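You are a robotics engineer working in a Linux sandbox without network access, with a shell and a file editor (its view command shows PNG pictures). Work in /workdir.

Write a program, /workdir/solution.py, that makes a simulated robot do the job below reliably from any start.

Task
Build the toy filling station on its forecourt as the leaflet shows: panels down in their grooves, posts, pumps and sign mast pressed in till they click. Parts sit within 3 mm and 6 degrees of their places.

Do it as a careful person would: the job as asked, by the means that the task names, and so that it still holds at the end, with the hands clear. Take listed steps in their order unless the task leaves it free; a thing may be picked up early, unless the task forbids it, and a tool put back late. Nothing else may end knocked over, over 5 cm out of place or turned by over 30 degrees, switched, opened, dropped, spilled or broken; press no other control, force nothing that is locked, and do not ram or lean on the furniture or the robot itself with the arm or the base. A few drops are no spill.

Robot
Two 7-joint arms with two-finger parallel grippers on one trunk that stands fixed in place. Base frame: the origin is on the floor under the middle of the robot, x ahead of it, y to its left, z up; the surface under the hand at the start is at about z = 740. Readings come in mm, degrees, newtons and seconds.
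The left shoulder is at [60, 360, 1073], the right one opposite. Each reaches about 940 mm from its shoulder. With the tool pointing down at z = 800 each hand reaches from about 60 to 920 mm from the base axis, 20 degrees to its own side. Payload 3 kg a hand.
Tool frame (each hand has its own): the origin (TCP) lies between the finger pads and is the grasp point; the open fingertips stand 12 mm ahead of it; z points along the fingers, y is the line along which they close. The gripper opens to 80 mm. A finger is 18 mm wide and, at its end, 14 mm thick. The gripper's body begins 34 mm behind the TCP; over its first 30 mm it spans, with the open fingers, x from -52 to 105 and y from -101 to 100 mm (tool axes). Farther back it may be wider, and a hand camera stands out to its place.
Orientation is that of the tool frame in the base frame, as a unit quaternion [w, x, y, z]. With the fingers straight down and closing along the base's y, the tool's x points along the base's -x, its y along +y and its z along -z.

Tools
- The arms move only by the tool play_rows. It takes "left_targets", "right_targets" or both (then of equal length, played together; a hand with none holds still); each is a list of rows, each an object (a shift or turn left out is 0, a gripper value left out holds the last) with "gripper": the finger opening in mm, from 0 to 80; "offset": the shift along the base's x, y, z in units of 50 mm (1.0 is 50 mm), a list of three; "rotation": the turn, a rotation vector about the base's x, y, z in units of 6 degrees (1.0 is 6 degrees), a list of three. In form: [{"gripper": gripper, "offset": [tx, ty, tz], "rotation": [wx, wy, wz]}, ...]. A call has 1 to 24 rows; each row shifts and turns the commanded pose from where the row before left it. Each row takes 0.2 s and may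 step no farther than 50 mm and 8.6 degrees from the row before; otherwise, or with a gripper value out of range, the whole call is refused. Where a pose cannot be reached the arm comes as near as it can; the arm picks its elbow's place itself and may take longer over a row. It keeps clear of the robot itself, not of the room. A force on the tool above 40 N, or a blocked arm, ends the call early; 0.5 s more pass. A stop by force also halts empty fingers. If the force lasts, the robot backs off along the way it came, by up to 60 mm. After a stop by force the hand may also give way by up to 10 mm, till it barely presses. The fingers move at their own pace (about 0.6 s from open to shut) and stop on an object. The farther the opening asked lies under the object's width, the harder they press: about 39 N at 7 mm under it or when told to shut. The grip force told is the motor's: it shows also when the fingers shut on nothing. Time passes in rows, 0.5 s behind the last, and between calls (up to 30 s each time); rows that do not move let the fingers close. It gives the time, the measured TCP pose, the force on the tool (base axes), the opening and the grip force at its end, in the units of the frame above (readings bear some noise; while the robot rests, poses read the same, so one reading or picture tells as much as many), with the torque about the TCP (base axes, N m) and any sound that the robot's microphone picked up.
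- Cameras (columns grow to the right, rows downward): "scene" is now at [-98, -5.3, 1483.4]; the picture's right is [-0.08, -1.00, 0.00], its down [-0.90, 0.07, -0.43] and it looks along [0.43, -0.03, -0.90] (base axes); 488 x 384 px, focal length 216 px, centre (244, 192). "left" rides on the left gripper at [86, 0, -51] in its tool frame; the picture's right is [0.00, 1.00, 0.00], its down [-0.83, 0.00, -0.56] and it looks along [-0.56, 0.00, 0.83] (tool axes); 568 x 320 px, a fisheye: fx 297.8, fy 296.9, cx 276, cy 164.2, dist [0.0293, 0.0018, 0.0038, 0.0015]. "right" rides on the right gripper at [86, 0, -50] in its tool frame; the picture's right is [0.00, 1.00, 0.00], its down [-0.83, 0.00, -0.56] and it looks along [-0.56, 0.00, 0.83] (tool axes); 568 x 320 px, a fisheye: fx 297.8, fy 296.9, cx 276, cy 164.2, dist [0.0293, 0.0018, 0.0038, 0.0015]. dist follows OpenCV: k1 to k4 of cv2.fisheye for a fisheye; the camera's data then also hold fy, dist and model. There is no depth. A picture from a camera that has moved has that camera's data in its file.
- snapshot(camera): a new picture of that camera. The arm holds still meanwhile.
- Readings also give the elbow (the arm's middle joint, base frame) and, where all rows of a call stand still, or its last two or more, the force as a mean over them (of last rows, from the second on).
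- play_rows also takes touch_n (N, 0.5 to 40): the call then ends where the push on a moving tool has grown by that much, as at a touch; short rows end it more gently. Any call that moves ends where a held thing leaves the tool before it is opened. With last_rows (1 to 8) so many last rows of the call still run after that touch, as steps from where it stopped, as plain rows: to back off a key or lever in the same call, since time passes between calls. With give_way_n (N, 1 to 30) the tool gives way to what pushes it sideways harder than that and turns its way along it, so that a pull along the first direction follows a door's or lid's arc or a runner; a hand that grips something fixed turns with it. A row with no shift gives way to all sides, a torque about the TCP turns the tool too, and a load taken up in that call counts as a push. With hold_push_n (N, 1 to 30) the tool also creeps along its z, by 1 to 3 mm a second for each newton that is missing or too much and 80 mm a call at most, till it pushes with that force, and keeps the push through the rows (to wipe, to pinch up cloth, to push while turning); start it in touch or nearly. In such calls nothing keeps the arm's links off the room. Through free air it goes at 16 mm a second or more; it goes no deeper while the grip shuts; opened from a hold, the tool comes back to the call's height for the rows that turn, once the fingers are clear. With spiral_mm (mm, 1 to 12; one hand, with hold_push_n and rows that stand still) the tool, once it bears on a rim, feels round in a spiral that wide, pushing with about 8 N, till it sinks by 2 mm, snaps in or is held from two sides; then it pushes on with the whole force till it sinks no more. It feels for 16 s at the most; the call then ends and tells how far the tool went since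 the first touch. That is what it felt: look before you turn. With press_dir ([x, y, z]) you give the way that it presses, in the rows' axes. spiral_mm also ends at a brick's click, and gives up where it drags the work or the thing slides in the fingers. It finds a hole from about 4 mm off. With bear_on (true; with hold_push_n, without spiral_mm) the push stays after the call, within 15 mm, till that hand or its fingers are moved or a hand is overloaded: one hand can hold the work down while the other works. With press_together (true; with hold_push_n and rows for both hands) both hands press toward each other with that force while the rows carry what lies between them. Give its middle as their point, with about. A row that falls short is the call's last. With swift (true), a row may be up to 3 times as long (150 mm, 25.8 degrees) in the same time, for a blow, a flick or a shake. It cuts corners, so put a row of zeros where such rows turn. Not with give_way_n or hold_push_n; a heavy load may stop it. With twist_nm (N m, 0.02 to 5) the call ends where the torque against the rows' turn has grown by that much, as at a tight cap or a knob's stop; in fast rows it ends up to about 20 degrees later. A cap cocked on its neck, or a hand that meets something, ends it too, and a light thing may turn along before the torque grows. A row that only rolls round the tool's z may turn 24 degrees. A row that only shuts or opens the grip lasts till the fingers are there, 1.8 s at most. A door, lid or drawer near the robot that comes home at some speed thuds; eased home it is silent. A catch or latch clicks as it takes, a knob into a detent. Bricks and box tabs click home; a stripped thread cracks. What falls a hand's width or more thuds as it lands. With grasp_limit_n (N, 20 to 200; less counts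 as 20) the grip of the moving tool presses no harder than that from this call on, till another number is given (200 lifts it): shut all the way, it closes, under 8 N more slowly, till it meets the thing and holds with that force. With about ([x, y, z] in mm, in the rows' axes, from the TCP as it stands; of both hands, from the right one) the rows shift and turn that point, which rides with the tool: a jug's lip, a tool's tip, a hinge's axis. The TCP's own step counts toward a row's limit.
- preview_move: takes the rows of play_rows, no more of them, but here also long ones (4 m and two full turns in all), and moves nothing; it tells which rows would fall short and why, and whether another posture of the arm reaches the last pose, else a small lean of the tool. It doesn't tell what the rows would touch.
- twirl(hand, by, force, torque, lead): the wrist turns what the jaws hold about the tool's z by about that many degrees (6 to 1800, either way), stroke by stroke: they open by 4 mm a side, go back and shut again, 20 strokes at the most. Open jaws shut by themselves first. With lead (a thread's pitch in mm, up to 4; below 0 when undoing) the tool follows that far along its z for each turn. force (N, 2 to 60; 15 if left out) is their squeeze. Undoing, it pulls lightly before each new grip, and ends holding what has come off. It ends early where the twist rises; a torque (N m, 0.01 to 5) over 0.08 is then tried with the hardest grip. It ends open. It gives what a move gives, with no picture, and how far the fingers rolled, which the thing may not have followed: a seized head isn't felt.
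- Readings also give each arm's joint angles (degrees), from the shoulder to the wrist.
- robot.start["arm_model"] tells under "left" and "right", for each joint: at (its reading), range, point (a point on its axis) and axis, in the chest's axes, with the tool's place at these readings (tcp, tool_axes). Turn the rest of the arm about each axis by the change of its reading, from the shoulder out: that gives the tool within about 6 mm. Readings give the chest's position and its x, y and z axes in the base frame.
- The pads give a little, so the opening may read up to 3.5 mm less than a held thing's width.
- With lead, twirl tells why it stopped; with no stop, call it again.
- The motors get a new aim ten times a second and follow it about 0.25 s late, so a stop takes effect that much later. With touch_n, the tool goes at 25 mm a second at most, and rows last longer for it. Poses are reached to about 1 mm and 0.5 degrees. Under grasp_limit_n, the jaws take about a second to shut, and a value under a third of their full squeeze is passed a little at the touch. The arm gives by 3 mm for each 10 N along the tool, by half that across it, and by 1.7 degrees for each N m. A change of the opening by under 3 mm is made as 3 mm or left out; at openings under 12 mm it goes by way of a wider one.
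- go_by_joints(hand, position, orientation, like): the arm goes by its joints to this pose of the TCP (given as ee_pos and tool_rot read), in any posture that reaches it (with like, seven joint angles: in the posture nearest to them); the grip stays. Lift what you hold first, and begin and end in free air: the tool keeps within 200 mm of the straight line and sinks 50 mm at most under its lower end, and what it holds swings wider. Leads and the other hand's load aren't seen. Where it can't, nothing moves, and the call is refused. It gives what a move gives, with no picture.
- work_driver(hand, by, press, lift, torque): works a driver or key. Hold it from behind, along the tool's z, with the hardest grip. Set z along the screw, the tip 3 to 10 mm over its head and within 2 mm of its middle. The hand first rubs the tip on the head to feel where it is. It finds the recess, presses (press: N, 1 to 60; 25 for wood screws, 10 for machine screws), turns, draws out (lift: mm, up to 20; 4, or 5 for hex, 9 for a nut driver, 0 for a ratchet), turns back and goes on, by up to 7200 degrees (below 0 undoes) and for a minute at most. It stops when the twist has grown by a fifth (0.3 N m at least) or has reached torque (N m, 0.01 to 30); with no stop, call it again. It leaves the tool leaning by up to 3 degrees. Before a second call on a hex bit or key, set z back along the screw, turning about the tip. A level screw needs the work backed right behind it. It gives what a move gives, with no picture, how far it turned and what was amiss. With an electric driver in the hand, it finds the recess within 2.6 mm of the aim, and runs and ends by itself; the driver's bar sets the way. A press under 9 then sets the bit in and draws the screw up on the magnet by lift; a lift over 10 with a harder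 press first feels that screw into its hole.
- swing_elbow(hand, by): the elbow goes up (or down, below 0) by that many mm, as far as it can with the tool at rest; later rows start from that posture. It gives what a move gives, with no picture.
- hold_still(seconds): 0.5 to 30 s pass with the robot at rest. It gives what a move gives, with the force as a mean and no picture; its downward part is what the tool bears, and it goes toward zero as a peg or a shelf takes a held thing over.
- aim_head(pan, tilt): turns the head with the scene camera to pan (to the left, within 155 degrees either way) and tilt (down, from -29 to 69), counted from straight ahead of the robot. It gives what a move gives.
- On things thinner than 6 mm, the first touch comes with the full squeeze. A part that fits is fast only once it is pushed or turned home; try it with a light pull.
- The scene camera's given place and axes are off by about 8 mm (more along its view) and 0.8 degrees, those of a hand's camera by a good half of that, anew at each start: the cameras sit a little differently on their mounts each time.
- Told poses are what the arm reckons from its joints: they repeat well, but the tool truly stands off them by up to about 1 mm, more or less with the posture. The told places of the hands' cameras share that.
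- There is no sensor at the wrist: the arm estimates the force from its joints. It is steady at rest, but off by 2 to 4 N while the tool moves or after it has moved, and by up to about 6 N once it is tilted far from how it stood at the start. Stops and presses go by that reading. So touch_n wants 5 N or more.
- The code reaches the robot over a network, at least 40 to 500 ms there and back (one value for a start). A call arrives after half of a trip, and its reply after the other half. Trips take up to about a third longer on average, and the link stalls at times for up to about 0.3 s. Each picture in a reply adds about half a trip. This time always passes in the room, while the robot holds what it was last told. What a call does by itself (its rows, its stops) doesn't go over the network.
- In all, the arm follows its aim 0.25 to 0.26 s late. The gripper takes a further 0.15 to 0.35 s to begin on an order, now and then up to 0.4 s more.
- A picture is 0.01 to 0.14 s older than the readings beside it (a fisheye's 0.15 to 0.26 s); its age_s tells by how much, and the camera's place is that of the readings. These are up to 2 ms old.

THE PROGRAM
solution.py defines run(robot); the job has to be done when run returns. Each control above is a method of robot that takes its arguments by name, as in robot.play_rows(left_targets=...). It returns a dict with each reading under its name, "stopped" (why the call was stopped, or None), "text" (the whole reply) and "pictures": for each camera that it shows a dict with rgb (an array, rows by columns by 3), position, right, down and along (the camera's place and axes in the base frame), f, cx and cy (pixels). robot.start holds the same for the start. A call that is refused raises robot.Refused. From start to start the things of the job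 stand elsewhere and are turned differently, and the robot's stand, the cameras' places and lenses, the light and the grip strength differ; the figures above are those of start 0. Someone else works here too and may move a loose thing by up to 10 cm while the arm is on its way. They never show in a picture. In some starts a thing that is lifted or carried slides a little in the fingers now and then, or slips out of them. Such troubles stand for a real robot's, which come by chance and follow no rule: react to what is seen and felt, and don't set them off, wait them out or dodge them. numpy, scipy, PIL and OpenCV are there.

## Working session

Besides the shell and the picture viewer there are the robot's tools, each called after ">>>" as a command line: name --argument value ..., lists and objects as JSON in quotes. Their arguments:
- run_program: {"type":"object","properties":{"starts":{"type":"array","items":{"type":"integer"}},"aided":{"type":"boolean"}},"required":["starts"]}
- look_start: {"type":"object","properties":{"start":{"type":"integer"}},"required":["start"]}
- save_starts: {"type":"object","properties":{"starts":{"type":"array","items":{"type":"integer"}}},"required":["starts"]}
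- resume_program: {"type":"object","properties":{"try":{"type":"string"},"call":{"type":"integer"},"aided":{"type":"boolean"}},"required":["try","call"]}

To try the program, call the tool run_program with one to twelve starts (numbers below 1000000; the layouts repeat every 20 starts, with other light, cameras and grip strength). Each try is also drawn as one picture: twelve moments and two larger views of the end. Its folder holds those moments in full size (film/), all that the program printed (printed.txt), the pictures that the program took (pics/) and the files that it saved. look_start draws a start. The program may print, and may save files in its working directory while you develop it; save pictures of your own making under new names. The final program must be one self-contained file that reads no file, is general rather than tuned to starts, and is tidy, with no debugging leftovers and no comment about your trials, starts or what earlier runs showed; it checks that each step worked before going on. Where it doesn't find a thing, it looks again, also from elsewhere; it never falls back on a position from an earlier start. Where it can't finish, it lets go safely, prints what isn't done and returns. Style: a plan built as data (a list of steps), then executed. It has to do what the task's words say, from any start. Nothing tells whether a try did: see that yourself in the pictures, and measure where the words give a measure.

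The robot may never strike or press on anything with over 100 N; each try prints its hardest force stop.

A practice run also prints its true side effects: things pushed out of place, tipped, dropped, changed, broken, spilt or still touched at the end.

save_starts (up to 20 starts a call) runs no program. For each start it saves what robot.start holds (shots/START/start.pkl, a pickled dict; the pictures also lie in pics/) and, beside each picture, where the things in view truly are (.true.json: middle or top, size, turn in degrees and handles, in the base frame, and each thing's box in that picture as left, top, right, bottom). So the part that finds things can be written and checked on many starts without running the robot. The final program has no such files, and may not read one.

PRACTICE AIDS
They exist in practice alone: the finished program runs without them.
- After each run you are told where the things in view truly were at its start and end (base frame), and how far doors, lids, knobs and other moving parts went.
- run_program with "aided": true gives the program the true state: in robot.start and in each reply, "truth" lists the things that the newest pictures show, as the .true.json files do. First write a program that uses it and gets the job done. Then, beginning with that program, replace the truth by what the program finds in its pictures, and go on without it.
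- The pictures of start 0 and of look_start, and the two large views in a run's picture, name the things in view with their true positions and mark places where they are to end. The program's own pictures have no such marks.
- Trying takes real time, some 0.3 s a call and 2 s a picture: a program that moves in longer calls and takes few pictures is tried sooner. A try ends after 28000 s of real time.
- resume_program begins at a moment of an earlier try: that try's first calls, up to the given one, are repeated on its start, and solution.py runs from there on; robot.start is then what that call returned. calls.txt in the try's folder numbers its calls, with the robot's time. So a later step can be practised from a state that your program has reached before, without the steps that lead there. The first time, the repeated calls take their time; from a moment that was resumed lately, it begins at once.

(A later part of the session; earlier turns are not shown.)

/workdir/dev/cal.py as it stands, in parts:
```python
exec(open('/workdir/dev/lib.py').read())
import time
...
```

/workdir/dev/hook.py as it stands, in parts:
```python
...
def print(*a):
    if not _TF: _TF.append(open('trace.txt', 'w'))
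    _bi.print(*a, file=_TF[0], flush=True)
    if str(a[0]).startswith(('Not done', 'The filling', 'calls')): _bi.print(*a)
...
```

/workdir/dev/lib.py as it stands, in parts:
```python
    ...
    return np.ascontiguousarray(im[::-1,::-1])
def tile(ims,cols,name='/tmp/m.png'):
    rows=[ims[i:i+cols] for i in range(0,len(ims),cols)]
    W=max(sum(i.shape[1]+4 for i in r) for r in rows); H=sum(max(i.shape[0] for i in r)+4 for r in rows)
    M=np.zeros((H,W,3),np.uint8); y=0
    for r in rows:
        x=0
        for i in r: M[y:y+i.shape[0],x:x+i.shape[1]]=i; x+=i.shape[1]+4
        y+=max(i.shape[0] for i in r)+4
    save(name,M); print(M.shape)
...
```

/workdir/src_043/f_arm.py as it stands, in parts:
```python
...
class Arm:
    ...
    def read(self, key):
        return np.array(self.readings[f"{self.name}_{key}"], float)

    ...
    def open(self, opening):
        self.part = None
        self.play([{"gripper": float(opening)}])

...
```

>>> run_program --starts '[412,413,414,415,416,417,418,419,420,421,422,426]'

```text
start 412: the program ran to its end; ended at 932 s after 596 calls; force stops 0; side effects: none; picture: runs/044_start412/film.png
truly, at the start (base frame, mm): red door panel middle [600.0, 250.0, 782.0], turned -90.0 degrees; blue window panel middle [600.0, 350.0, 782.0], turned -90.0 degrees; yellow wall panel middle [685.0, 250.0, 782.0], turned -90.0 degrees; red shop roof middle [585.0, -355.0, 762.0], turned 91.0 degrees; black toy ramp middle [438.0, 0.0, 758.0], turned -120.0 degrees; grooved post middle [510.0, 225.0, 792.0], turned -90.0 degrees; grooved post middle [510.0, 280.0, 792.0], turned -90.0 degrees; grooved post middle [510.0, 335.0, 792.0], turned -90.0 degrees; grooved post middle [510.0, 390.0, 792.0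], turned -90.0 degrees; red toy fuel pump middle [458.0, -192.0, 758.0], turned -34.0 degrees; green toy fuel pump middle [436.0, -130.0, 758.0], turned 110.0 degrees; yellow sign mast middle [517.0, -175.0, 755.0], turned 66.0 degrees; toy forecourt middle [605.0, 34.0, 755.0], turned -90.0 degrees; filling station kit board middle [590.0, 20.0, 752.0], turned -90.0 degrees; filling station leaflet middle [927.0, 67.0, 873.0], turned -79.0 degrees
truly, at the end (base frame, mm): red door panel middle [610.0, 105.0, 797.0], turned -90.0 degrees; blue window panel middle [645.0, 142.0, 796.0], turned 0.0 degrees; yellow wall panel middle [682.0, 106.0, 796.0], turned -90.0 degrees; red shop roof middle [646.0, 106.0, 846.0], turned 90.0 degrees; black toy ramp middle [564.0, -103.0, 758.0], turned -90.0 degrees; grooved post middle [681.0, 142.0, 796.0], turned -90.0 degrees; grooved post middle [681.0, 70.0, 796.0], turned -90.0 degrees; grooved post middle [609.0, 142.0, 796.0], turned -90.0 degrees; grooved post middle [609.0, 70.0, 796.0], turned -90.0 degrees; red toy fuel pump middle [627.0, 10.0, 784.0], turned 91.0 degrees; green toy fuel pump middle [628.0, -46.0, 784.0], turned 91.0 degrees; yellow sign mast middle [678.0, -46.0, 805.0], turned 90.0 degrees; blue lead middle [520.0, 735.0, 742.0]
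The filling station is built.

start 413: the program ran to its end; ended at 1031 s after 562 calls; force stops 0; side effects: none; picture: runs/044_start413/film.png
truly, at the start (base frame, mm): red door panel middle [450.0, 200.0, 782.0], turned -90.0 degrees; blue window panel middle [450.0, 300.0, 782.0], turned -90.0 degrees; yellow wall panel middle [535.0, 200.0, 782.0], turned -90.0 degrees; red shop roof middle [513.0, -456.0, 762.0], turned 75.0 degrees; black toy ramp middle [337.0, -192.0, 758.0], turned -77.0 degrees; grooved post middle [360.0, 175.0, 792.0], turned -90.0 degrees; grooved post middle [360.0, 230.0, 792.0], turned -90.0 degrees; grooved post middle [360.0, 285.0, 792.0], turned -90.0 degrees; grooved post middle [360.0, 340.0, 792.0], turned -90.0 degrees; red toy fuel pump middle [313.0, -69.0, 758.0], turned 155.0 degrees; green toy fuel pump middle [478.0, -291.0, 758.0], turned -47.0 degrees; yellow sign mast middle [396.0, -275.0, 755.0], turned 110.0 degrees; filling station leaflet middle [768.0, 52.0, 873.0], turned -94.0 degrees; filling station kit board middle [440.0, -30.0, 752.0], turned -90.0 degrees; toy forecourt middle [455.0, -16.0, 755.0], turned -90.0 degrees
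truly, at the end (base frame, mm): red door panel middle [459.0, 55.0, 796.0], turned -90.0 degrees; blue window panel middle [495.0, 92.0, 796.0], turned 0.0 degrees; yellow wall panel middle [531.0, 55.0, 796.0], turned -90.0 degrees; red shop roof middle [495.0, 55.0, 846.0], turned 90.0 degrees; black toy ramp middle [413.0, -153.0, 758.0], turned -90.0 degrees; grooved post middle [531.0, 92.0, 796.0], turned -90.0 degrees; grooved post middle [531.0, 20.0, 796.0], turned -90.0 degrees; grooved post middle [459.0, 92.0, 796.0], turned -90.0 degrees; grooved post middle [459.0, 20.0, 796.0], turned -180.0 degrees; red toy fuel pump middle [477.0, -40.0, 784.0], turned 90.0 degrees; green toy fuel pump middle [477.0, -96.0, 784.0], turned -90.0 degrees; yellow sign mast middle [527.0, -96.0, 805.0], turned -90.0 degrees; blue plug middle [487.0, 662.0, 746.0], turned -90.0 degrees; red t-shirt middle [733.0, 452.0, 772.0], its own corners (two of the hem, then the upper outer ends) [[654.0, 447.0, 741.0], [726.0, 456.0, 741.0], [782.0, 353.0, 741.0], [678.0, 528.0, 741.0]], the middle of its top edge [816.0, 430.0, 745.0], 20% lying open; blue lead middle [370.0, 685.0, 742.0]; blue plug middle [487.0, 708.0, 746.0], turned -90.0 degrees
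The filling station is built.

start 414: the program ran to its end; ended at 951 s after 535 calls; force stops 0; side effects: none; picture: runs/044_start414/film.png
truly, at the start (base frame, mm): red door panel middle [550.0, 250.0, 782.0], turned -90.0 degrees; blue window panel middle [550.0, 350.0, 782.0], turned -90.0 degrees; yellow wall panel middle [635.0, 250.0, 782.0], turned -90.0 degrees; red shop roof middle [658.0, -372.0, 762.0], turned 125.0 degrees; black toy ramp middle [663.0, -155.0, 758.0], turned -7.0 degrees; grooved post middle [460.0, 225.0, 792.0], turned -90.0 degrees; grooved post middle [460.0, 280.0, 792.0], turned -90.0 degrees; grooved post middle [460.0, 335.0, 792.0], turned -90.0 degrees; grooved post middle [460.0, 390.0, 792.0], turned -90.0 degrees; red toy fuel pump middle [399.0, -106.0, 758.0], turned 100.0 degrees; green toy fuel pump middle [493.0, -164.0, 758.0], turned -151.0 degrees; yellow sign mast middle [575.0, -149.0, 755.0], turned -151.0 degrees; filling station kit board middle [540.0, 20.0, 752.0], turned -90.0 degrees; toy forecourt middle [555.0, 34.0, 755.0], turned -90.0 degrees; filling station leaflet middle [858.0, 53.0, 873.0], turned -98.0 degrees
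truly, at the end (base frame, mm): red door panel middle [560.0, 106.0, 796.0], turned -90.0 degrees; blue window panel middle [595.0, 142.0, 796.0], turned 0.0 degrees; yellow wall panel middle [631.0, 105.0, 796.0], turned -90.0 degrees; red shop roof middle [596.0, 105.0, 846.0], turned 90.0 degrees; black toy ramp middle [514.0, -103.0, 758.0], turned -90.0 degrees; grooved post middle [632.0, 142.0, 796.0], turned -90.0 degrees; grooved post middle [632.0, 70.0, 796.0], turned -89.0 degrees; grooved post middle [560.0, 142.0, 796.0], turned -90.0 degrees; grooved post middle [560.0, 70.0, 796.0], turned -90.0 degrees; red toy fuel pump middle [578.0, 10.0, 784.0], turned 90.0 degrees; green toy fuel pump middle [578.0, -46.0, 784.0], turned -90.0 degrees; yellow sign mast middle [628.0, -46.0, 805.0], turned 90.0 degrees; blue lead middle [470.0, 735.0, 742.0]; blue plug middle [587.0, 712.0, 746.0], turned -90.0 degrees
The filling station is built.

start 415: the program ran to its end; ended at 1071 s after 616 calls; force stops 0; side effects: none; picture: runs/044_start415/film.png
truly, at the start (base frame, mm): red door panel middle [600.0, 250.0, 782.0], turned -90.0 degrees; blue window panel middle [600.0, 350.0, 782.0], turned -90.0 degrees; yellow wall panel middle [685.0, 250.0, 782.0], turned -90.0 degrees; red shop roof middle [652.0, -404.0, 762.0], turned 40.0 degrees; black toy ramp middle [464.0, -34.0, 758.0], turned 23.0 degrees; grooved post middle [510.0, 225.0, 792.0], turned -90.0 degrees; grooved post middle [510.0, 280.0, 792.0], turned -90.0 degrees; grooved post middle [510.0, 335.0, 792.0], turned -90.0 degrees; grooved post middle [510.0, 390.0, 792.0], turned -90.0 degrees; red toy fuel pump middle [433.0, -276.0, 758.0],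 turned -11.0 degrees; green toy fuel pump middle [575.0, -186.0, 758.0], turned -16.0 degrees; yellow sign mast middle [644.0, -165.0, 755.0], turned 142.0 degrees; toy forecourt middle [605.0, 34.0, 755.0], turned -90.0 degrees; filling station kit board middle [590.0, 20.0, 752.0], turned -90.0 degrees
truly, at the end (base frame, mm): red door panel middle [610.0, 105.0, 797.0], turned -90.0 degrees; blue window panel middle [646.0, 142.0, 797.0], turned 0.0 degrees; yellow wall panel middle [682.0, 106.0, 796.0], turned -90.0 degrees; red shop roof middle [646.0, 105.0, 846.0], turned 90.0 degrees; black toy ramp middle [564.0, -103.0, 758.0], turned -90.0 degrees; grooved post middle [682.0, 142.0, 796.0], turned -90.0 degrees; grooved post middle [682.0, 70.0, 796.0], turned -90.0 degrees; grooved post middle [610.0, 142.0, 796.0], turned -90.0 degrees; grooved post middle [610.0, 70.0, 796.0], turned -90.0 degrees; red toy fuel pump middle [628.0, 10.0, 784.0], turned -90.0 degrees; green toy fuel pump middle [628.0, -46.0, 784.0], turned -90.0 degrees; yellow sign mast middle [678.0, -46.0, 805.0], turned 90.0 degrees; blue lead middle [520.0, 735.0, 742.0]; blue plug middle [637.0, 712.0, 746.0], turned -90.0 degrees
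ramp: it slipped out of the fingers
The filling station is built.

start 416: the program ran to its end; ended at 929 s after 598 calls; force stops 0; side effects: none; picture: runs/044_start416/film.png
truly, at the start (base frame, mm): red door panel middle [600.0, 200.0, 782.0], turned -90.0 degrees; blue window panel middle [600.0, 300.0, 782.0], turned -90.0 degrees; yellow wall panel middle [685.0, 200.0, 782.0], turned -90.0 degrees; red shop roof middle [617.0, -416.0, 762.0], turned -165.0 degrees; black toy ramp middle [426.0, -37.0, 758.0], turned 169.0 degrees; grooved post middle [510.0, 175.0, 792.0], turned -90.0 degrees; grooved post middle [510.0, 230.0, 792.0], turned -90.0 degrees; grooved post middle [510.0, 285.0, 792.0], turned -90.0 degrees; grooved post middle [510.0, 340.0, 792.0], turned -90.0 degrees; red toy fuel pump middle [502.0, -184.0, 758.0], turned 124.0 degrees; green toy fuel pump middle [639.0, -204.0, 758.0], turned 136.0 degrees; yellow sign mast middle [593.0, -329.0, 755.0], turned 128.0 degrees; filling station kit board middle [590.0, -30.0, 752.0], turned -90.0 degrees; toy forecourt middle [605.0, -16.0, 755.0], turned -90.0 degrees; filling station leaflet middle [918.0, -8.0, 873.0], turned -100.0 degrees
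truly, at the end (base frame, mm): red door panel middle [609.0, 56.0, 796.0], turned -90.0 degrees; blue window panel middle [645.0, 92.0, 796.0], turned -180.0 degrees; yellow wall panel middle [681.0, 55.0, 796.0], turned -90.0 degrees; red shop roof middle [645.0, 55.0, 846.0], turned -90.0 degrees; black toy ramp middle [563.0, -154.0, 758.0], turned -90.0 degrees; grooved post middle [681.0, 92.0, 796.0], turned -90.0 degrees; grooved post middle [681.0, 20.0, 796.0], turned -90.0 degrees; grooved post middle [609.0, 92.0, 796.0], turned -90.0 degrees; grooved post middle [609.0, 20.0, 796.0], turned -90.0 degrees; red toy fuel pump middle [627.0, -40.0, 784.0], turned 90.0 degrees; green toy fuel pump middle [627.0, -96.0, 784.0], turned -90.0 degrees; yellow sign mast middle [677.0, -96.0, 805.0], turned -90.0 degrees; blue lead middle [521.0, 685.0, 742.0]; blue plug middle [637.0, 662.0, 746.0], turned -90.0 degrees
The filling station is built.

start 417: the program ran to its end; ended at 848 s after 553 calls; force stops 0; side effects: none; picture: runs/044_start417/film.png
truly, at the start (base frame, mm): red door panel middle [450.0, 300.0, 782.0], turned -90.0 degrees; blue window panel middle [450.0, 400.0, 782.0], turned -90.0 degrees; yellow wall panel middle [535.0, 300.0, 782.0], turned -90.0 degrees; red shop roof middle [468.0, -299.0, 762.0], turned 99.0 degrees; black toy ramp middle [278.0, 94.0, 758.0], turned -26.0 degrees; grooved post middle [360.0, 275.0, 792.0], turned -90.0 degrees; grooved post middle [360.0, 330.0, 792.0], turned -90.0 degrees; grooved post middle [360.0, 385.0, 792.0], turned -90.0 degrees; grooved post middle [360.0, 440.0, 792.0], turned -90.0 degrees; red toy fuel pump middle [292.0, 0.0, 758.0], turned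 119.0 degrees; green toy fuel pump middle [537.0, -111.0, 758.0], turned 143.0 degrees; yellow sign mast middle [475.0, -59.0, 755.0], turned 71.0 degrees; toy forecourt middle [455.0, 84.0, 755.0], turned -90.0 degrees; filling station kit board middle [440.0, 70.0, 752.0], turned -90.0 degrees; filling station leaflet middle [765.0, 112.0, 873.0], turned -100.0 degrees; red t-shirt middle [733.0, 551.0, 772.0], its own corners (two of the hem, then the upper outer ends) [[654.0, 546.0, 741.0], [726.0, 556.0, 741.0], [782.0, 453.0, 741.0], [678.0, 628.0, 741.0]], the middle of its top edge [816.0, 529.0, 745.0], 20% lying open
truly, at the end (base frame, mm): red door panel middle [459.0, 156.0, 796.0], turned -90.0 degrees; blue window panel middle [495.0, 191.0, 796.0], turned 180.0 degrees; yellow wall panel middle [531.0, 155.0, 796.0], turned -90.0 degrees; red shop roof middle [495.0, 155.0, 846.0], turned 90.0 degrees; black toy ramp middle [413.0, -53.0, 758.0], turned -90.0 degrees; grooved post middle [531.0, 192.0, 796.0], turned -90.0 degrees; grooved post middle [531.0, 120.0, 796.0], turned -90.0 degrees; grooved post middle [459.0, 192.0, 796.0], turned 180.0 degrees; grooved post middle [459.0, 120.0, 796.0], turned -90.0 degrees; red toy fuel pump middle [477.0, 60.0, 784.0], turned 90.0 degrees; green toy fuel pump middle [477.0, 4.0, 784.0], turned -90.0 degrees; yellow sign mast middle [527.0, 4.0, 805.0], turned -89.0 degrees; blue plug middle [487.0, 762.0, 746.0], turned -90.0 degrees; red t-shirt middle [733.0, 551.0, 772.0], its own corners (two of the hem, then the upper outer ends) [[654.0, 546.0, 741.0], [726.0, 556.0, 741.0], [782.0, 453.0, 741.0], [678.0, 628.0, 741.0]], the middle of its top edge [816.0, 529.0, 745.0], 20% lying open;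 blue lead middle [371.0, 785.0, 742.0]; blue plug middle [487.0, 808.0, 746.0], turned -90.0 degrees
The filling station is built.

start 418: the program ran to its end; ended at 964 s after 592 calls; force stops 0; side effects: none; picture: runs/044_start418/film.png
truly, at the start (base frame, mm): red door panel middle [450.0, 300.0, 782.0], turned -90.0 degrees; blue window panel middle [450.0, 400.0, 782.0], turned -90.0 degrees; yellow wall panel middle [535.0, 300.0, 782.0], turned -90.0 degrees; red shop roof middle [460.0, -331.0, 762.0], turned 120.0 degrees; black toy ramp middle [431.0, -88.0, 758.0], turned 71.0 degrees; grooved post middle [360.0, 275.0, 792.0], turned -90.0 degrees; grooved post middle [360.0, 330.0, 792.0], turned -90.0 degrees; grooved post middle [360.0, 385.0, 792.0], turned -90.0 degrees; grooved post middle [360.0, 440.0, 792.0], turned -90.0 degrees; red toy fuel pump middle [352.0, -120.0, 758.0], turned -105.0 degrees; green toy fuel pump middle [284.0, -175.0, 758.0], turned 38.0 degrees; yellow sign mast middle [566.0, -191.0, 755.0], turned -94.0 degrees; red t-shirt middle [733.0, 551.0, 772.0], its own corners (two of the hem, then the upper outer ends) [[654.0, 546.0, 741.0], [726.0, 556.0, 741.0], [782.0, 453.0, 741.0], [678.0, 628.0, 741.0]], the middle of its top edge [816.0, 529.0, 745.0], 20% lying open; toy forecourt middle [455.0, 84.0, 755.0], turned -90.0 degrees; filling station leaflet middle [770.0, 65.0, 873.0], turned -100.0 degrees; filling station kit board middle [440.0, 70.0, 752.0], turned -90.0 degrees
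truly, at the end (base frame, mm): red door panel middle [460.0, 157.0, 796.0], turned -90.0 degrees; blue window panel middle [495.0, 193.0, 796.0], turned 180.0 degrees; yellow wall panel middle [532.0, 156.0, 796.0], turned -90.0 degrees; red shop roof middle [496.0, 157.0, 846.0], turned 90.0 degrees; black toy ramp middle [414.0, -53.0, 758.0], turned -90.0 degrees; grooved post middle [532.0, 192.0, 796.0], turned -90.0 degrees; grooved post middle [532.0, 120.0, 796.0], turned -90.0 degrees; grooved post middle [460.0, 192.0, 796.0], turned 180.0 degrees; grooved post middle [460.0, 120.0, 796.0], turned -90.0 degrees; red toy fuel pump middle [478.0, 60.0, 784.0], turned 90.0 degrees; green toy fuel pump middle [478.0, 4.0, 784.0], turned -90.0 degrees; yellow sign mast middle [528.0, 4.0, 805.0], turned 90.0 degrees; blue plug middle [487.0, 762.0, 746.0], turned -90.0 degrees; red t-shirt middle [733.0, 551.0, 772.0], its own corners (two of the hem, then the upper outer ends) [[654.0, 546.0, 741.0], [726.0, 556.0, 741.0], [782.0, 453.0, 741.0], [678.0, 628.0, 741.0]], the middle of its top edge [816.0, 529.0, 745.0], 20% lying open; blue lead middle [371.0, 785.0, 742.0]; blue plug middle [487.0, 808.0, 746.0], turned -90.0 degrees
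The filling station is built.

start 419: the program ran to its end; ended at 829 s after 538 calls; force stops 0; side effects: none; picture: runs/044_start419/film.png
truly, at the start (base frame, mm): red door panel middle [550.0, 250.0, 782.0], turned -90.0 degrees; blue window panel middle [550.0, 350.0, 782.0], turned -90.0 degrees; yellow wall panel middle [635.0, 250.0, 782.0], turned -90.0 degrees; red shop roof middle [550.0, -387.0, 762.0], turned -148.0 degrees; black toy ramp middle [380.0, -102.0, 758.0], turned -27.0 degrees; grooved post middle [460.0, 225.0, 792.0], turned -90.0 degrees; grooved post middle [460.0, 280.0, 792.0], turned -90.0 degrees; grooved post middle [460.0, 335.0, 792.0], turned -90.0 degrees; grooved post middle [460.0, 390.0, 792.0], turned -90.0 degrees; red toy fuel pump middle [420.0, -187.0, 758.0], turned 133.0 degrees; green toy fuel pump middle [508.0, -117.0, 758.0], turned -80.0 degrees; yellow sign mast middle [374.0, -269.0, 755.0], turned 136.0 degrees; toy forecourt middle [555.0, 34.0, 755.0], turned -90.0 degrees; filling station kit board middle [540.0, 20.0, 752.0], turned -90.0 degrees; filling station leaflet middle [833.0, -28.0, 873.0], turned -92.0 degrees; red t-shirt middle [833.0, 502.0, 772.0], its own corners (two of the hem, then the upper outer ends) [[754.0, 497.0, 741.0], [826.0, 506.0, 741.0], [882.0, 403.0, 741.0], [778.0, 578.0, 741.0]], the middle of its top edge [916.0, 480.0, 745.0], 20% lying open
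truly, at the end (base frame, mm): red door panel middle [559.0, 106.0, 796.0], turned -90.0 degrees; blue window panel middle [595.0, 142.0, 796.0], turned -1.0 degrees; yellow wall panel middle [631.0, 105.0, 796.0], turned -89.0 degrees; red shop roof middle [596.0, 106.0, 846.0], turned -90.0 degrees; black toy ramp middle [514.0, -103.0, 758.0], turned -90.0 degrees; grooved post middle [631.0, 142.0, 795.0], turned -90.0 degrees; grooved post middle [631.0, 70.0, 796.0], turned -90.0 degrees; grooved post middle [559.0, 142.0, 796.0], turned -90.0 degrees; grooved post middle [559.0, 70.0, 796.0], turned -90.0 degrees; red toy fuel pump middle [577.0, 10.0, 784.0], turned -90.0 degrees; green toy fuel pump middle [577.0, -46.0, 784.0], turned -90.0 degrees; yellow sign mast middle [627.0, -46.0, 805.0], turned -90.0 degrees; blue lead middle [470.0, 735.0, 742.0]; blue plug middle [587.0, 712.0, 746.0], turned -90.0 degrees
The filling station is built.

start 420: the program ran to its end; ended at 1005 s after 569 calls; force stops 0; side effects: none; picture: runs/044_start420/film.png
truly, at the start (base frame, mm): red door panel middle [450.0, 200.0, 782.0], turned -90.0 degrees; blue window panel middle [450.0, 300.0, 782.0], turned -90.0 degrees; yellow wall panel middle [535.0, 200.0, 782.0], turned -90.0 degrees; red shop roof middle [485.0, -409.0, 762.0], turned 171.0 degrees; black toy ramp middle [304.0, 8.0, 758.0], turned -175.0 degrees; grooved post middle [360.0, 175.0, 792.0], turned -90.0 degrees; grooved post middle [360.0, 230.0, 792.0], turned -90.0 degrees; grooved post middle [360.0, 285.0, 792.0], turned -90.0 degrees; grooved post middle [360.0, 340.0, 792.0], turned -90.0 degrees; red toy fuel pump middle [533.0, -190.0, 762.0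], turned -87.0 degrees; green toy fuel pump middle [333.0, -182.0, 758.0], turned 80.0 degrees; yellow sign mast middle [489.0, -195.0, 755.0], turned -158.0 degrees; filling station leaflet middle [757.0, -16.0, 873.0], turned -98.0 degrees; toy forecourt middle [455.0, -16.0, 755.0], turned -90.0 degrees; filling station kit board middle [440.0, -30.0, 752.0], turned -90.0 degrees; red t-shirt middle [733.0, 452.0, 772.0], its own corners (two of the hem, then the upper outer ends) [[654.0, 447.0, 741.0], [726.0, 456.0, 741.0], [782.0, 353.0, 741.0], [678.0, 528.0, 741.0]], the middle of its top edge [816.0, 430.0, 745.0], 20% lying open
truly, at the end (base frame, mm): red door panel middle [459.0, 56.0, 796.0], turned -90.0 degrees; blue window panel middle [495.0, 92.0, 796.0], turned 0.0 degrees; yellow wall panel middle [532.0, 56.0, 796.0], turned -90.0 degrees; red shop roof middle [496.0, 56.0, 846.0], turned 90.0 degrees; black toy ramp middle [414.0, -153.0, 758.0], turned -90.0 degrees; grooved post middle [531.0, 92.0, 796.0], turned -90.0 degrees; grooved post middle [531.0, 20.0, 796.0], turned -90.0 degrees; grooved post middle [459.0, 92.0, 796.0], turned -90.0 degrees; grooved post middle [459.0, 20.0, 796.0], turned -90.0 degrees; red toy fuel pump middle [477.0, -40.0, 784.0], turned -90.0 degrees; green toy fuel pump middle [477.0, -96.0, 784.0], turned -90.0 degrees; yellow sign mast middle [527.0, -96.0, 805.0], turned 90.0 degrees; blue plug middle [487.0, 662.0, 746.0], turned -90.0 degrees; red t-shirt middle [733.0, 452.0, 772.0], its own corners (two of the hem, then the upper outer ends) [[654.0, 447.0, 741.0], [726.0, 456.0, 741.0], [782.0, 353.0, 741.0], [678.0, 528.0, 741.0]], the middle of its top edge [816.0, 430.0, 745.0], 20% lying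 open; blue lead middle [370.0, 685.0, 742.0]; blue plug middle [487.0, 708.0, 746.0], turned -90.0 degrees
The filling station is built.

start 421: the program ran to its end; ended at 1042 s after 599 calls; force stops 0; side effects: none; picture: runs/044_start421/film.png
truly, at the start (base frame, mm): red door panel middle [700.0, 250.0, 782.0], turned -90.0 degrees; blue window panel middle [700.0, 350.0, 782.0], turned -90.0 degrees; yellow wall panel middle [785.0, 250.0, 782.0], turned -90.0 degrees; red shop roof middle [591.0, -345.0, 762.0], turned 72.0 degrees; black toy ramp middle [704.0, -189.0, 758.0], turned -172.0 degrees; grooved post middle [610.0, 225.0, 792.0], turned -90.0 degrees; grooved post middle [610.0, 280.0, 792.0], turned -90.0 degrees; grooved post middle [610.0, 335.0, 792.0], turned -90.0 degrees; grooved post middle [610.0, 390.0, 792.0], turned -90.0 degrees; red toy fuel pump middle [665.0, -253.0, 758.0], turned -180.0 degrees; green toy fuel pump middle [784.0, -137.0, 758.0], turned -97.0 degrees; yellow sign mast middle [668.0, -110.0, 755.0], turned 91.0 degrees; toy forecourt middle [705.0, 34.0, 755.0], turned -90.0 degrees; filling station kit board middle [690.0, 20.0, 752.0], turned -90.0 degrees
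truly, at the end (base frame, mm): red door panel middle [709.0, 105.0, 796.0], turned -90.0 degrees; blue window panel middle [746.0, 141.0, 796.0], turned 180.0 degrees; yellow wall panel middle [782.0, 106.0, 796.0], turned -90.0 degrees; red shop roof middle [745.0, 105.0, 846.0], turned 90.0 degrees; black toy ramp middle [664.0, -104.0, 758.0], turned -90.0 degrees; grooved post middle [782.0, 69.0, 796.0], turned -90.0 degrees; grooved post middle [710.0, 141.0, 796.0], turned -90.0 degrees; grooved post middle [710.0, 69.0, 796.0], turned -90.0 degrees; red toy fuel pump middle [728.0, 9.0, 784.0], turned -90.0 degrees; green toy fuel pump middle [728.0, -47.0, 784.0], turned -90.0 degrees; yellow sign mast middle [778.0, -47.0, 805.0], turned 90.0 degrees
The filling station is built.

start 422: the program ran to its end; ended at 828 s after 578 calls; force stops 0; side effects: none; picture: runs/044_start422/film.png
truly, at the start (base frame, mm): red door panel middle [600.0, 250.0, 782.0], turned -90.0 degrees; blue window panel middle [600.0, 350.0, 782.0], turned -90.0 degrees; yellow wall panel middle [685.0, 250.0, 782.0], turned -90.0 degrees; red shop roof middle [704.0, -347.0, 762.0], turned -56.0 degrees; black toy ramp middle [426.0, -217.0, 758.0], turned 99.0 degrees; grooved post middle [510.0, 225.0, 792.0], turned -90.0 degrees; grooved post middle [510.0, 280.0, 792.0], turned -90.0 degrees; grooved post middle [510.0, 335.0, 792.0], turned -90.0 degrees; grooved post middle [510.0, 390.0, 792.0], turned -90.0 degrees; red toy fuel pump middle [549.0, -252.0, 758.0], turned -44.0 degrees; green toy fuel pump middle [549.0, -152.0, 758.0], turned -178.0 degrees; yellow sign mast middle [658.0, -242.0, 755.0], turned -175.0 degrees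; toy forecourt middle [605.0, 34.0, 755.0], turned -90.0 degrees; filling station kit board middle [590.0, 20.0, 752.0], turned -90.0 degrees; filling station leaflet middle [902.0, 71.0, 873.0], turned -95.0 degrees
truly, at the end (base frame, mm): red door panel middle [609.0, 106.0, 796.0], turned -90.0 degrees; blue window panel middle [646.0, 142.0, 796.0], turned 0.0 degrees; yellow wall panel middle [682.0, 106.0, 796.0], turned -90.0 degrees; red shop roof middle [646.0, 106.0, 846.0], turned -90.0 degrees; black toy ramp middle [564.0, -103.0, 758.0], turned -90.0 degrees; grooved post middle [682.0, 142.0, 796.0], turned -90.0 degrees; grooved post middle [682.0, 70.0, 796.0], turned -90.0 degrees; grooved post middle [610.0, 142.0, 796.0], turned -90.0 degrees; grooved post middle [610.0, 70.0, 796.0], turned -90.0 degrees; red toy fuel pump middle [628.0, 10.0, 784.0], turned -90.0 degrees; green toy fuel pump middle [628.0, -46.0, 784.0], turned -90.0 degrees; yellow sign mast middle [678.0, -46.0, 805.0], turned -90.0 degrees; blue lead middle [520.0, 735.0, 742.0]
The filling station is built.

start 426: the program ran to its end; ended at 1033 s after 566 calls; force stops 0; side effects: none; picture: runs/044_start426/film.png
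truly, at the start (base frame, mm): red door panel middle [500.0, 150.0, 782.0], turned -90.0 degrees; blue window panel middle [500.0, 250.0, 782.0], turned -90.0 degrees; yellow wall panel middle [585.0, 150.0, 782.0], turned -90.0 degrees; red shop roof middle [618.0, -455.0, 762.0], turned -116.0 degrees; black toy ramp middle [365.0, -79.0, 758.0], turned 97.0 degrees; grooved post middle [410.0, 125.0, 792.0], turned -90.0 degrees; grooved post middle [410.0, 180.0, 792.0], turned -90.0 degrees; grooved post middle [410.0, 235.0, 792.0], turned -90.0 degrees; grooved post middle [410.0, 290.0, 792.0], turned -90.0 degrees; red toy fuel pump middle [493.0, -367.0, 758.0], turned 127.0 degrees; green toy fuel pump middle [380.0, -204.0, 758.0], turned 77.0 degrees; yellow sign mast middle [327.0, -160.0, 757.0], turned -93.0 degrees; toy forecourt middle [505.0, -66.0, 755.0], turned -90.0 degrees; filling station leaflet middle [794.0, -70.0, 873.0], turned -89.0 degrees; filling station kit board middle [490.0, -80.0, 752.0], turned -90.0 degrees; red t-shirt middle [783.0, 402.0, 772.0], its own corners (two of the hem, then the upper outer ends) [[704.0, 397.0, 741.0], [776.0, 406.0, 741.0], [832.0, 303.0, 741.0], [728.0, 478.0, 741.0]], the middle of its top edge [866.0, 380.0, 745.0], 20% lying open
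truly, at the end (base frame, mm): red door panel middle [509.0, 6.0, 796.0], turned -90.0 degrees; blue window panel middle [545.0, 42.0, 797.0], turned 0.0 degrees; yellow wall panel middle [582.0, 6.0, 796.0], turned -90.0 degrees; red shop roof middle [546.0, 6.0, 846.0], turned -90.0 degrees; black toy ramp middle [464.0, -203.0, 758.0], turned -90.0 degrees; grooved post middle [582.0, 42.0, 796.0], turned -90.0 degrees; grooved post middle [582.0, -30.0, 796.0], turned -90.0 degrees; grooved post middle [510.0, 42.0, 796.0], turned -90.0 degrees; grooved post middle [510.0, -30.0, 796.0], turned -90.0 degrees; red toy fuel pump middle [528.0, -90.0, 784.0], turned -90.0 degrees; green toy fuel pump middle [527.0, -146.0, 784.0], turned -90.0 degrees; yellow sign mast middle [577.0, -146.0, 805.0], turned 90.0 degrees; blue plug middle [537.0, 612.0, 746.0], turned -90.0 degrees; blue lead middle [420.0, 635.0, 742.0]; blue plug middle [537.0, 658.0, 746.0], turned -90.0 degrees; red t-shirt middle [783.0, 402.0, 772.0], its own corners (two of the hem, then the upper outer ends) [[704.0, 397.0, 741.0], [776.0, 406.0, 741.0], [832.0, 303.0, 741.0], [728.0, 478.0, 741.0]], the middle of its top edge [866.0, 380.0, 745.0], 20% lying open
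The filling station is built.
```

```bash
cd /workdir && cat > /tmp/e.py <<'E'
exec(open('/workdir/dev/lib.py').read())
run=sys.argv[1]
for cam,name in (('right','/tmp/m.png'),('left','/tmp/m2.png')):
    ims=[]
    for d in sorted(glob.glob(f'/workdir/runs/{run}_start*')):
        f=max(glob.glob(d+f'/pics/*_{cam}.png'),key=lambda f:int(os.path.basename(f).split('_')[0]))
        im=np.ascontiguousarray(cv2.imread(f)[::-1,::-1,::-1][:300,110:490]); cv2.putText(im,d[-3:],(4,290),0,.6,(255,255,0),2); ims.append(im)
    tile(ims,4,name)
E
python /tmp/e.py 044
```

```text
(912, 1536, 3)
(912, 1536, 3)
```

View /tmp/m.png

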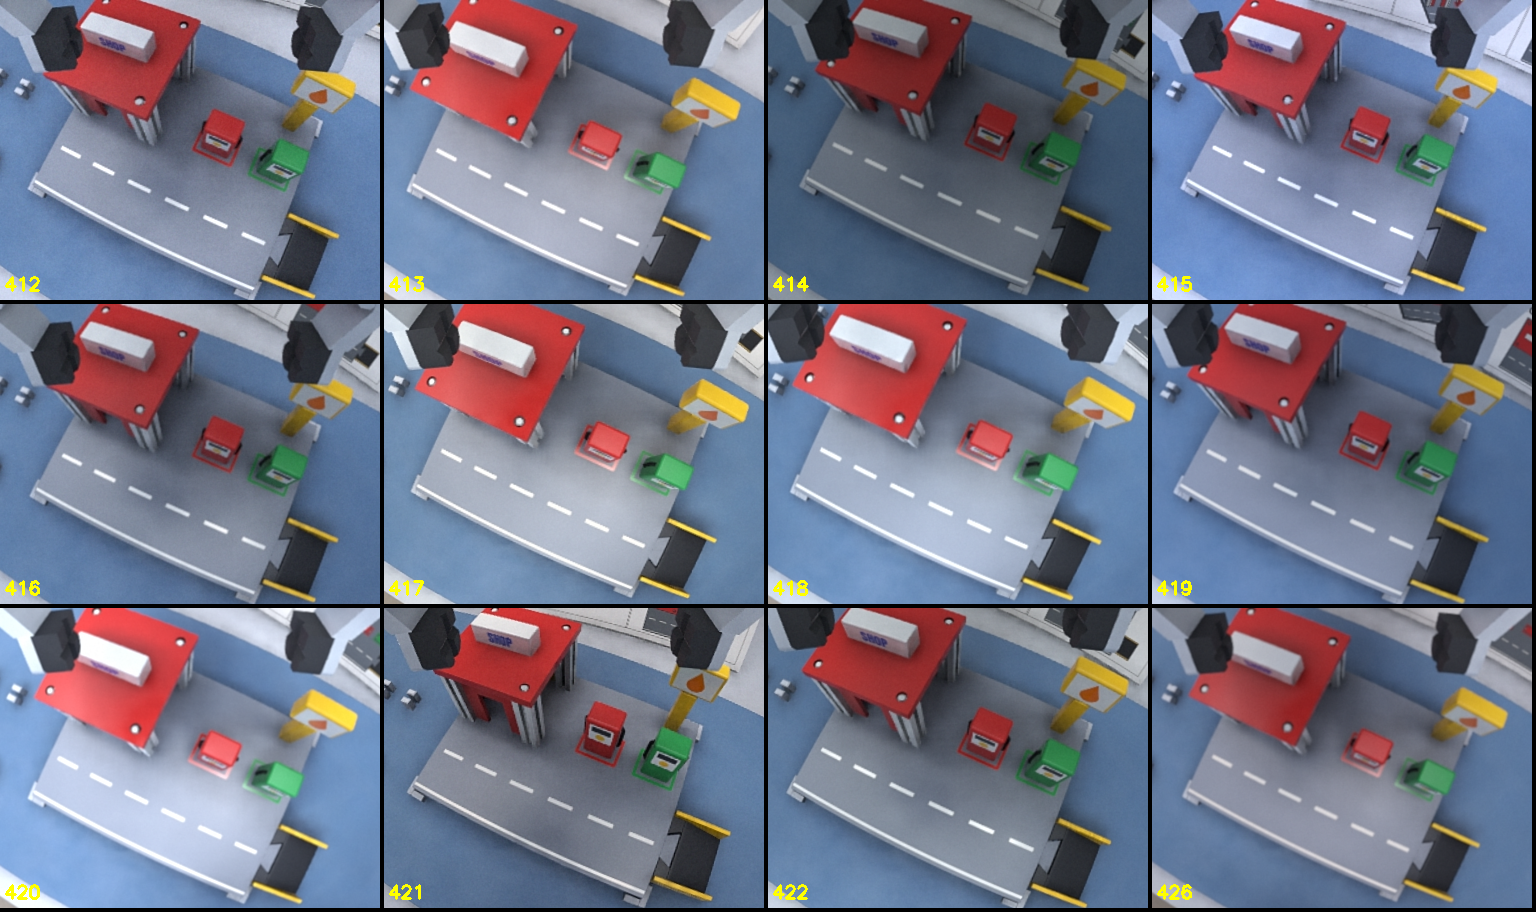

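View /tmp/m2.png

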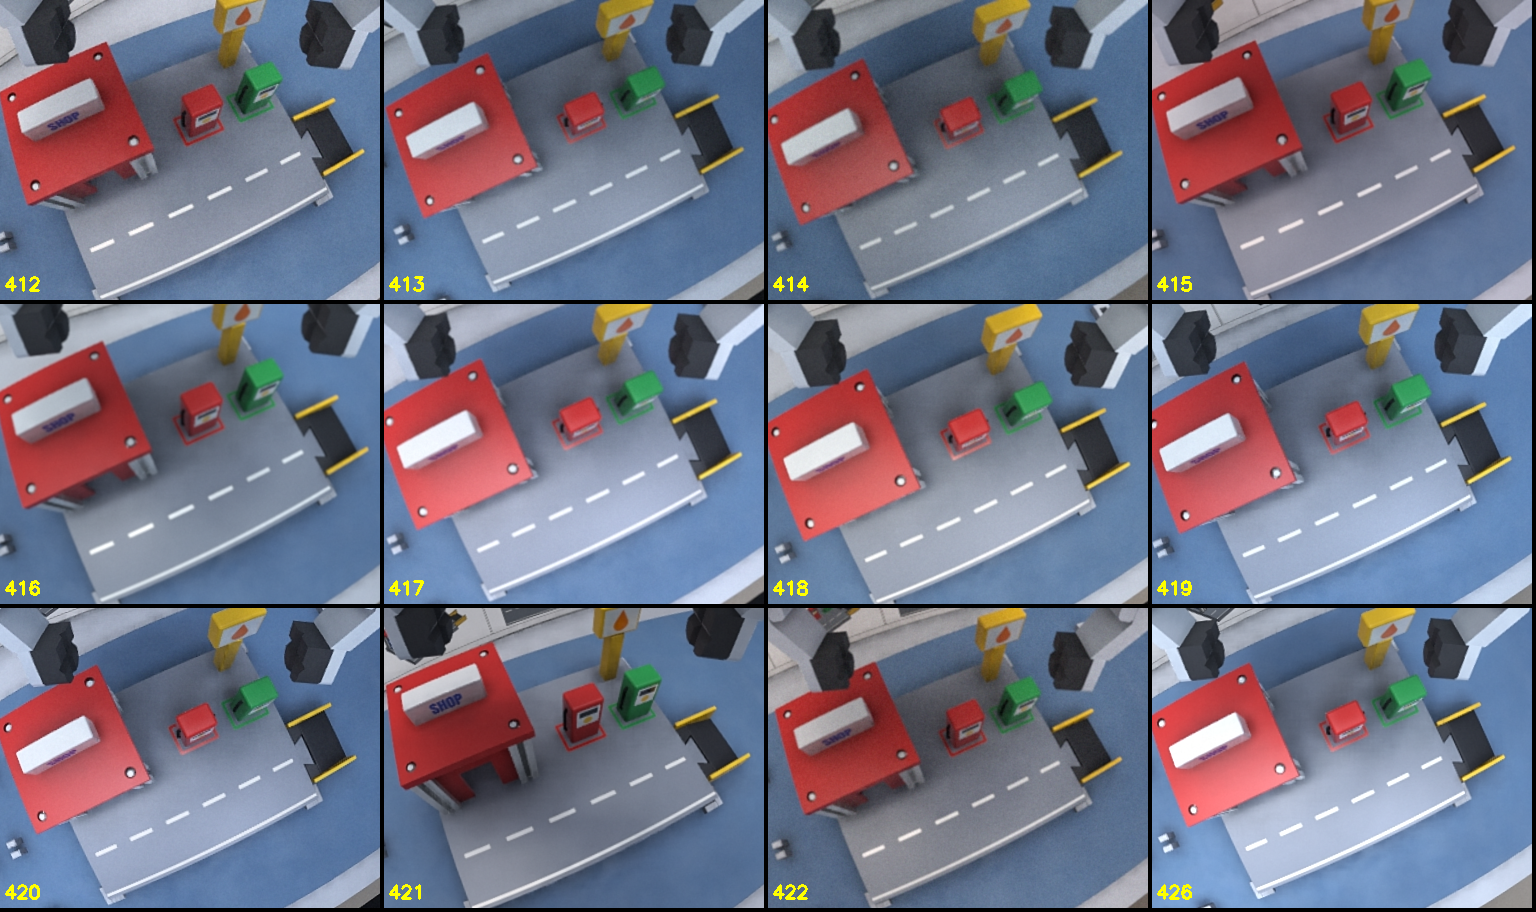

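```bash
cd /workdir && md5sum solution.py final_044.py && wc -l solution.py && python -c "import ast,sys; ast.parse(open('solution.py').read()); print('parses')" && grep -nE "open\(|truth|pickle|np\.load|imread|imwrite|np\.save|TODO|debug|DEBUG|trial|start [0-9]+|run [0-9]{3}" solution.py; grep -n "^import\|^from" solution.py; grep -n "print(" solution.py
```

```text
06c54b4719370b4672047ed447308c5d  solution.py
06c54b4719370b4672047ed447308c5d  final_044.py
1839 solution.py
parses
957:    def open(self, opening):
1617:        arm.open(fresh.opening)
1634:    arm.open(opening)
1692:            new.open(taker.grip.opening)
1695:        old.open(old.grip.opening)
7:import contextlib
8:import functools
9:import itertools
11:import cv2
12:import numpy as np
13:from scipy.spatial import ConvexHull
14:from scipy.spatial.transform import Rotation
1754:        print("a click is missing, though the parts within reach were pressed again")
1802:            print(f"{part.name}: {trouble}")
1836:        print(trouble)
1839:    print("Not done: " + ", ".join(undone) if undone else "The filling station is built.")
```

```bash
cd /workdir && ls -d */ | head -80; ls -d tries/* 2>/dev/null | tail -20
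```

```text
dev/
pics/
runs/
shots/
src/
src_015/
src_017/
src_021/
src_023/
src_024/
src_031/
src_034/
src_036/
src_043/
start0/
```

```bash
cd /workdir && ls runs | tail -15; ls dev; for d in runs/044*; do echo "== $d"; ls $d | head -20; done 2>/dev/null | head -60
```

```text
043_start637
043_start638
043_start639
044_start412
044_start413
044_start414
044_start415
044_start416
044_start417
044_start418
044_start419
044_start420
044_start421
044_start422
044_start426
base0.py
brief.py
build.sh
cal.py
calls.py
cam0.py
cap.py
drop.py
drops.sh
events.py
hook.py
judge.py
leaf.py
lib.py
mont.py
pics.py
re406.py
replay.py
resume.py
shove.py
show.sh
t_301.py
t_flip.py
t_flip2.py
t_flip3.py
t_held.py
t_held2.py
t_insp2.py
t_land.py
t_land2.py
t_land3.py
t_panel.py
t_plan.py
t_survey.py
trace1.py
x1.py
x2.py
== runs/044_start412
calls.txt
film
film.png
pics
printed.txt
solution.py
== runs/044_start413
calls.txt
film
film.png
pics
printed.txt
solution.py
== runs/044_start414
calls.txt
film
film.png
pics
printed.txt
solution.py
== runs/044_start415
calls.txt
film
film.png
pics
printed.txt
solution.py
== runs/044_start416
calls.txt
film
film.png
pics
printed.txt
solution.py
== runs/044_start417
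calls.txt
film
film.png
pics
printed.txt
solution.py
== runs/044_start418
calls.txt
film
film.png
pics
printed.txt
solution.py
== runs/044_start419
calls.txt
film
film.png
pics
printed.txt
solution.py
== runs/044_start420
calls.txt
film
film.png
```

```bash
cd /workdir && sed -n 1700,1839p solution.py
```

```text
    new.play([{}])


def put(site, part, hold):
    """Brings the held part into its place while the other hand watches, and presses it home."""
    arm, place = hold.arm, inv(site.court.pose) @ hold.at

    def height():
        return (inv(site.court.pose @ place) @ part.pose)[2, 3]

    site.go(arm, hold.at @ shift(z=part.lead + 25) @ arm.grip.pose)
    site.other(arm).travel(vantage(site, arm, part.lead + 25), site.ceiling, 80)
    for attempt, nudge in enumerate(NUDGES):
        if not site.refit_held(arm, site.look_twice(arm)):
            return
        clicks, aim = site.readings["clicks"], site.court.pose @ place @ nudge
        if not arm.follow([aim @ shift(z=part.lead + 3) @ arm.grip.pose], pace=4.0, touch_n=10):
            arm.home_in((0, 0, part.nose), apply(aim, (0, 0, part.nose)))
            arm.push((0, 0, part.lead - 5 - height()), touch_n=20)
            if height() > part.lead - 3 and part.clicks and attempt >= 1:
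                arm.play([{}], hold_push_n=8, spiral_mm=2, press_dir=[0, 0, -1])
            if height() < part.lead - 3:
                arm.push((0, 0, 1.5 - height()), pace=4.0, touch_n=12)
        if site.readings["clicks"] > clicks:
            break
        if height() < 4:
            arm.press(32.0 if part.clicks else 6.0)
            break
        arm.push((0, 0, max(part.lead + 10 - height(), 10)), pace=4.0)
    else:
        raise Trouble("it would not go into its place")
    let_go(arm, hold.opening)
    part.pose = site.court.pose @ place
    site.check_seat(part, site.look_twice(arm))
    if not part.placed:
        raise Trouble("it does not sit in its place")


def secure(site, near):
    """Presses posts, mast and pumps home again with the fingertips, if one was heard to pop out."""
    standing = [part for part in site.parts if part.placed and part.clicks]
    for part in sorted(standing, key=lambda part: norm(part.middle - near)):
        if site.readings["clicks"] >= len(standing):
            break
        tips = [Grip(shift(z=part.top + 14) @ turn("z", yaw) @ DOWN, 0.0) for yaw in range(0, 360, 30)]
        ways = [hold for arm in site.arms for hold in holds(arm, tips, [part.pose])
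                if crowding(site, part, hold) < np.inf]
        if ways:
            hold = min(ways, key=lambda hold: hold.cost + hold.crowding)
            site.go(hold.arm, shift(z=10) @ hold.tool, 0)
            hold.arm.push((0, 0, -11))
            hold.arm.press(28.0)
            hold.arm.push((0, 0, 40), pace=15.0)
    if site.readings["clicks"] < len(standing):
        print("a click is missing, though the parts within reach were pressed again")
    site.readings["clicks"] = len(standing)


def advance(site, part, afresh):
    """Takes the part one stage further: into a hand, into the other hand, into its place or into the open."""
    held, way = site.holder(part), None
    try:
        if not afresh and (way := route(site, part)):
            if not held:
                take(site, part, way[0])
            elif way[2] is not None:
                pass_on(site, part, *way)
            else:
                put(site, part, way[1])
        elif way := detour(site, part):
            lay_aside(site, part, *way)
        elif held:
            set_down(site, held)
        elif way := dragging(site, part):
            drag(site, part, *way)
        elif (other := in_the_way(site, part)) and (way := detour(site, other)):
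            lay_aside(site, other, *way)
        else:
            raise Trouble("no way was found to move it")
    except Trouble:
        site.failed += [hold for hold in way or () if isinstance(hold, Hold)]
        raise


def do_step(site, part):
    """Gets one part into its place, taking up the work again after a mishap. Tells whether it is there."""
    setbacks = 0
    for _ in range(30):
        try:
            if setbacks or part.last is not None:
                site.follow_board()
            if not site.holder(part):
                site.search([p for p in site.parts if p is part or p.last is not None])
            if part.placed:
                secure(site, part.middle)
                return True
            if part.pose is None or setbacks > 6:
                break
            moving = next((arm.part for arm in site.arms if arm.part), part)
            advance(site, moving, afresh=setbacks in (3, 5) or moving is not part)
            setbacks = 0
        except Trouble as trouble:
            print(f"{part.name}: {trouble}")
            setbacks += 1
            if part in site.resting() and not part.placed:
                part.lose()
    return False


def clear_away(site):
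    """Lays down what a hand still holds and takes both hands clear."""
    come_what_may = contextlib.suppress(Trouble, site.robot.Refused)
    for arm in site.arms:
        with come_what_may:
            if arm.part:
                advance(site, arm.part, afresh=True)
        with come_what_may:
            if arm.part:
                set_down(site, arm)
    for arm in site.arms:
        with come_what_may:
            site.park(arm)


def run(robot):
    plan = leaflet()
    site = Site(robot, plan)
    try:
        site.survey()
        for _ in range(3):
            if not all(do_step(site, part) for part in plan):
                break
            site.review()
            if all(part.placed for part in plan):
                break
    except (Trouble, robot.Refused) as trouble:
        print(trouble)
    clear_away(site)
    undone = [part.name for part in plan if not part.placed]
    print("Not done: " + ", ".join(undone) if undone else "The filling station is built.")
```

```bash
cd /workdir && for d in runs/044_*; do echo "== $d $(md5sum < $d/solution.py | cut -c1-8)"; cat $d/printed.txt | cut -c1-220 | head -20; done; echo; sed -n 1,40p dev/judge.py
```

```text
== runs/044_start412 06c54b47
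The filling station is built.
== runs/044_start413 06c54b47
The filling station is built.
== runs/044_start414 06c54b47
The filling station is built.
== runs/044_start415 06c54b47
ramp: it slipped out of the fingers
The filling station is built.
== runs/044_start416 06c54b47
The filling station is built.
== runs/044_start417 06c54b47
The filling station is built.
== runs/044_start418 06c54b47
The filling station is built.
== runs/044_start419 06c54b47
The filling station is built.
== runs/044_start420 06c54b47
The filling station is built.
== runs/044_start421 06c54b47
The filling station is built.
== runs/044_start422 06c54b47
The filling station is built.
== runs/044_start426 06c54b47
The filling station is built.

"""Judges logged runs by the last true poses seen: worst distance, yaw and tilt, and the clicks."""
import sys; A=sys.argv[1:]
exec(open('/workdir/dev/lib.py').read())
KEY = ['post']*4+['wall','window','door','roof','mast','red toy','green toy','ramp']
for run in sorted(r for r in os.listdir('runs') if r.startswith(A[0])):
    R=Run(run); seen=[t for c in R.log for t in (c[2].get('truth') or [])][::-1]
    f=next(t for t in seen if 'forecourt' in t['name']); court=shift(f['centre'][0],f['centre'][1]+5.7,762)@turn('z',f['yaw'])
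    rows=[]
    for p,k in zip(leaflet(),KEY):
        at=court@p.place; m=apply(at,p.shape.middle)
        t=next((t for t in seen if k in t['name'] and (k!='post' or norm(m-t['centre'])<30)),None)
        if t is None: rows.append((999,0,0,p.name)); continue
        per=360/len(p.twins); rows.append((norm(m-t['centre']),abs((t['yaw']-heading(at)+per/2)%per-per/2),t['tilt'],p.name))
    H=' '.join(str(c[2].get('heard')) for c in R.log if c[0]!='snapshot'); w=[max(rows,key=lambda r:r[i]) for i in range(3)]
    ok=w[0][0]<3 and w[1][1]<6 and w[2][2]<6 and H.count('snap')-H.count('pop')==7
    print(run,'OK ' if ok else 'BAD',f'{w[0][0]:.1f}mm({w[0][3]}) yaw {w[1][1]:.0f} tilt {w[2][2]}({w[2][3]}) snaps',H.count('snap'),'pops',H.count('pop'))
```

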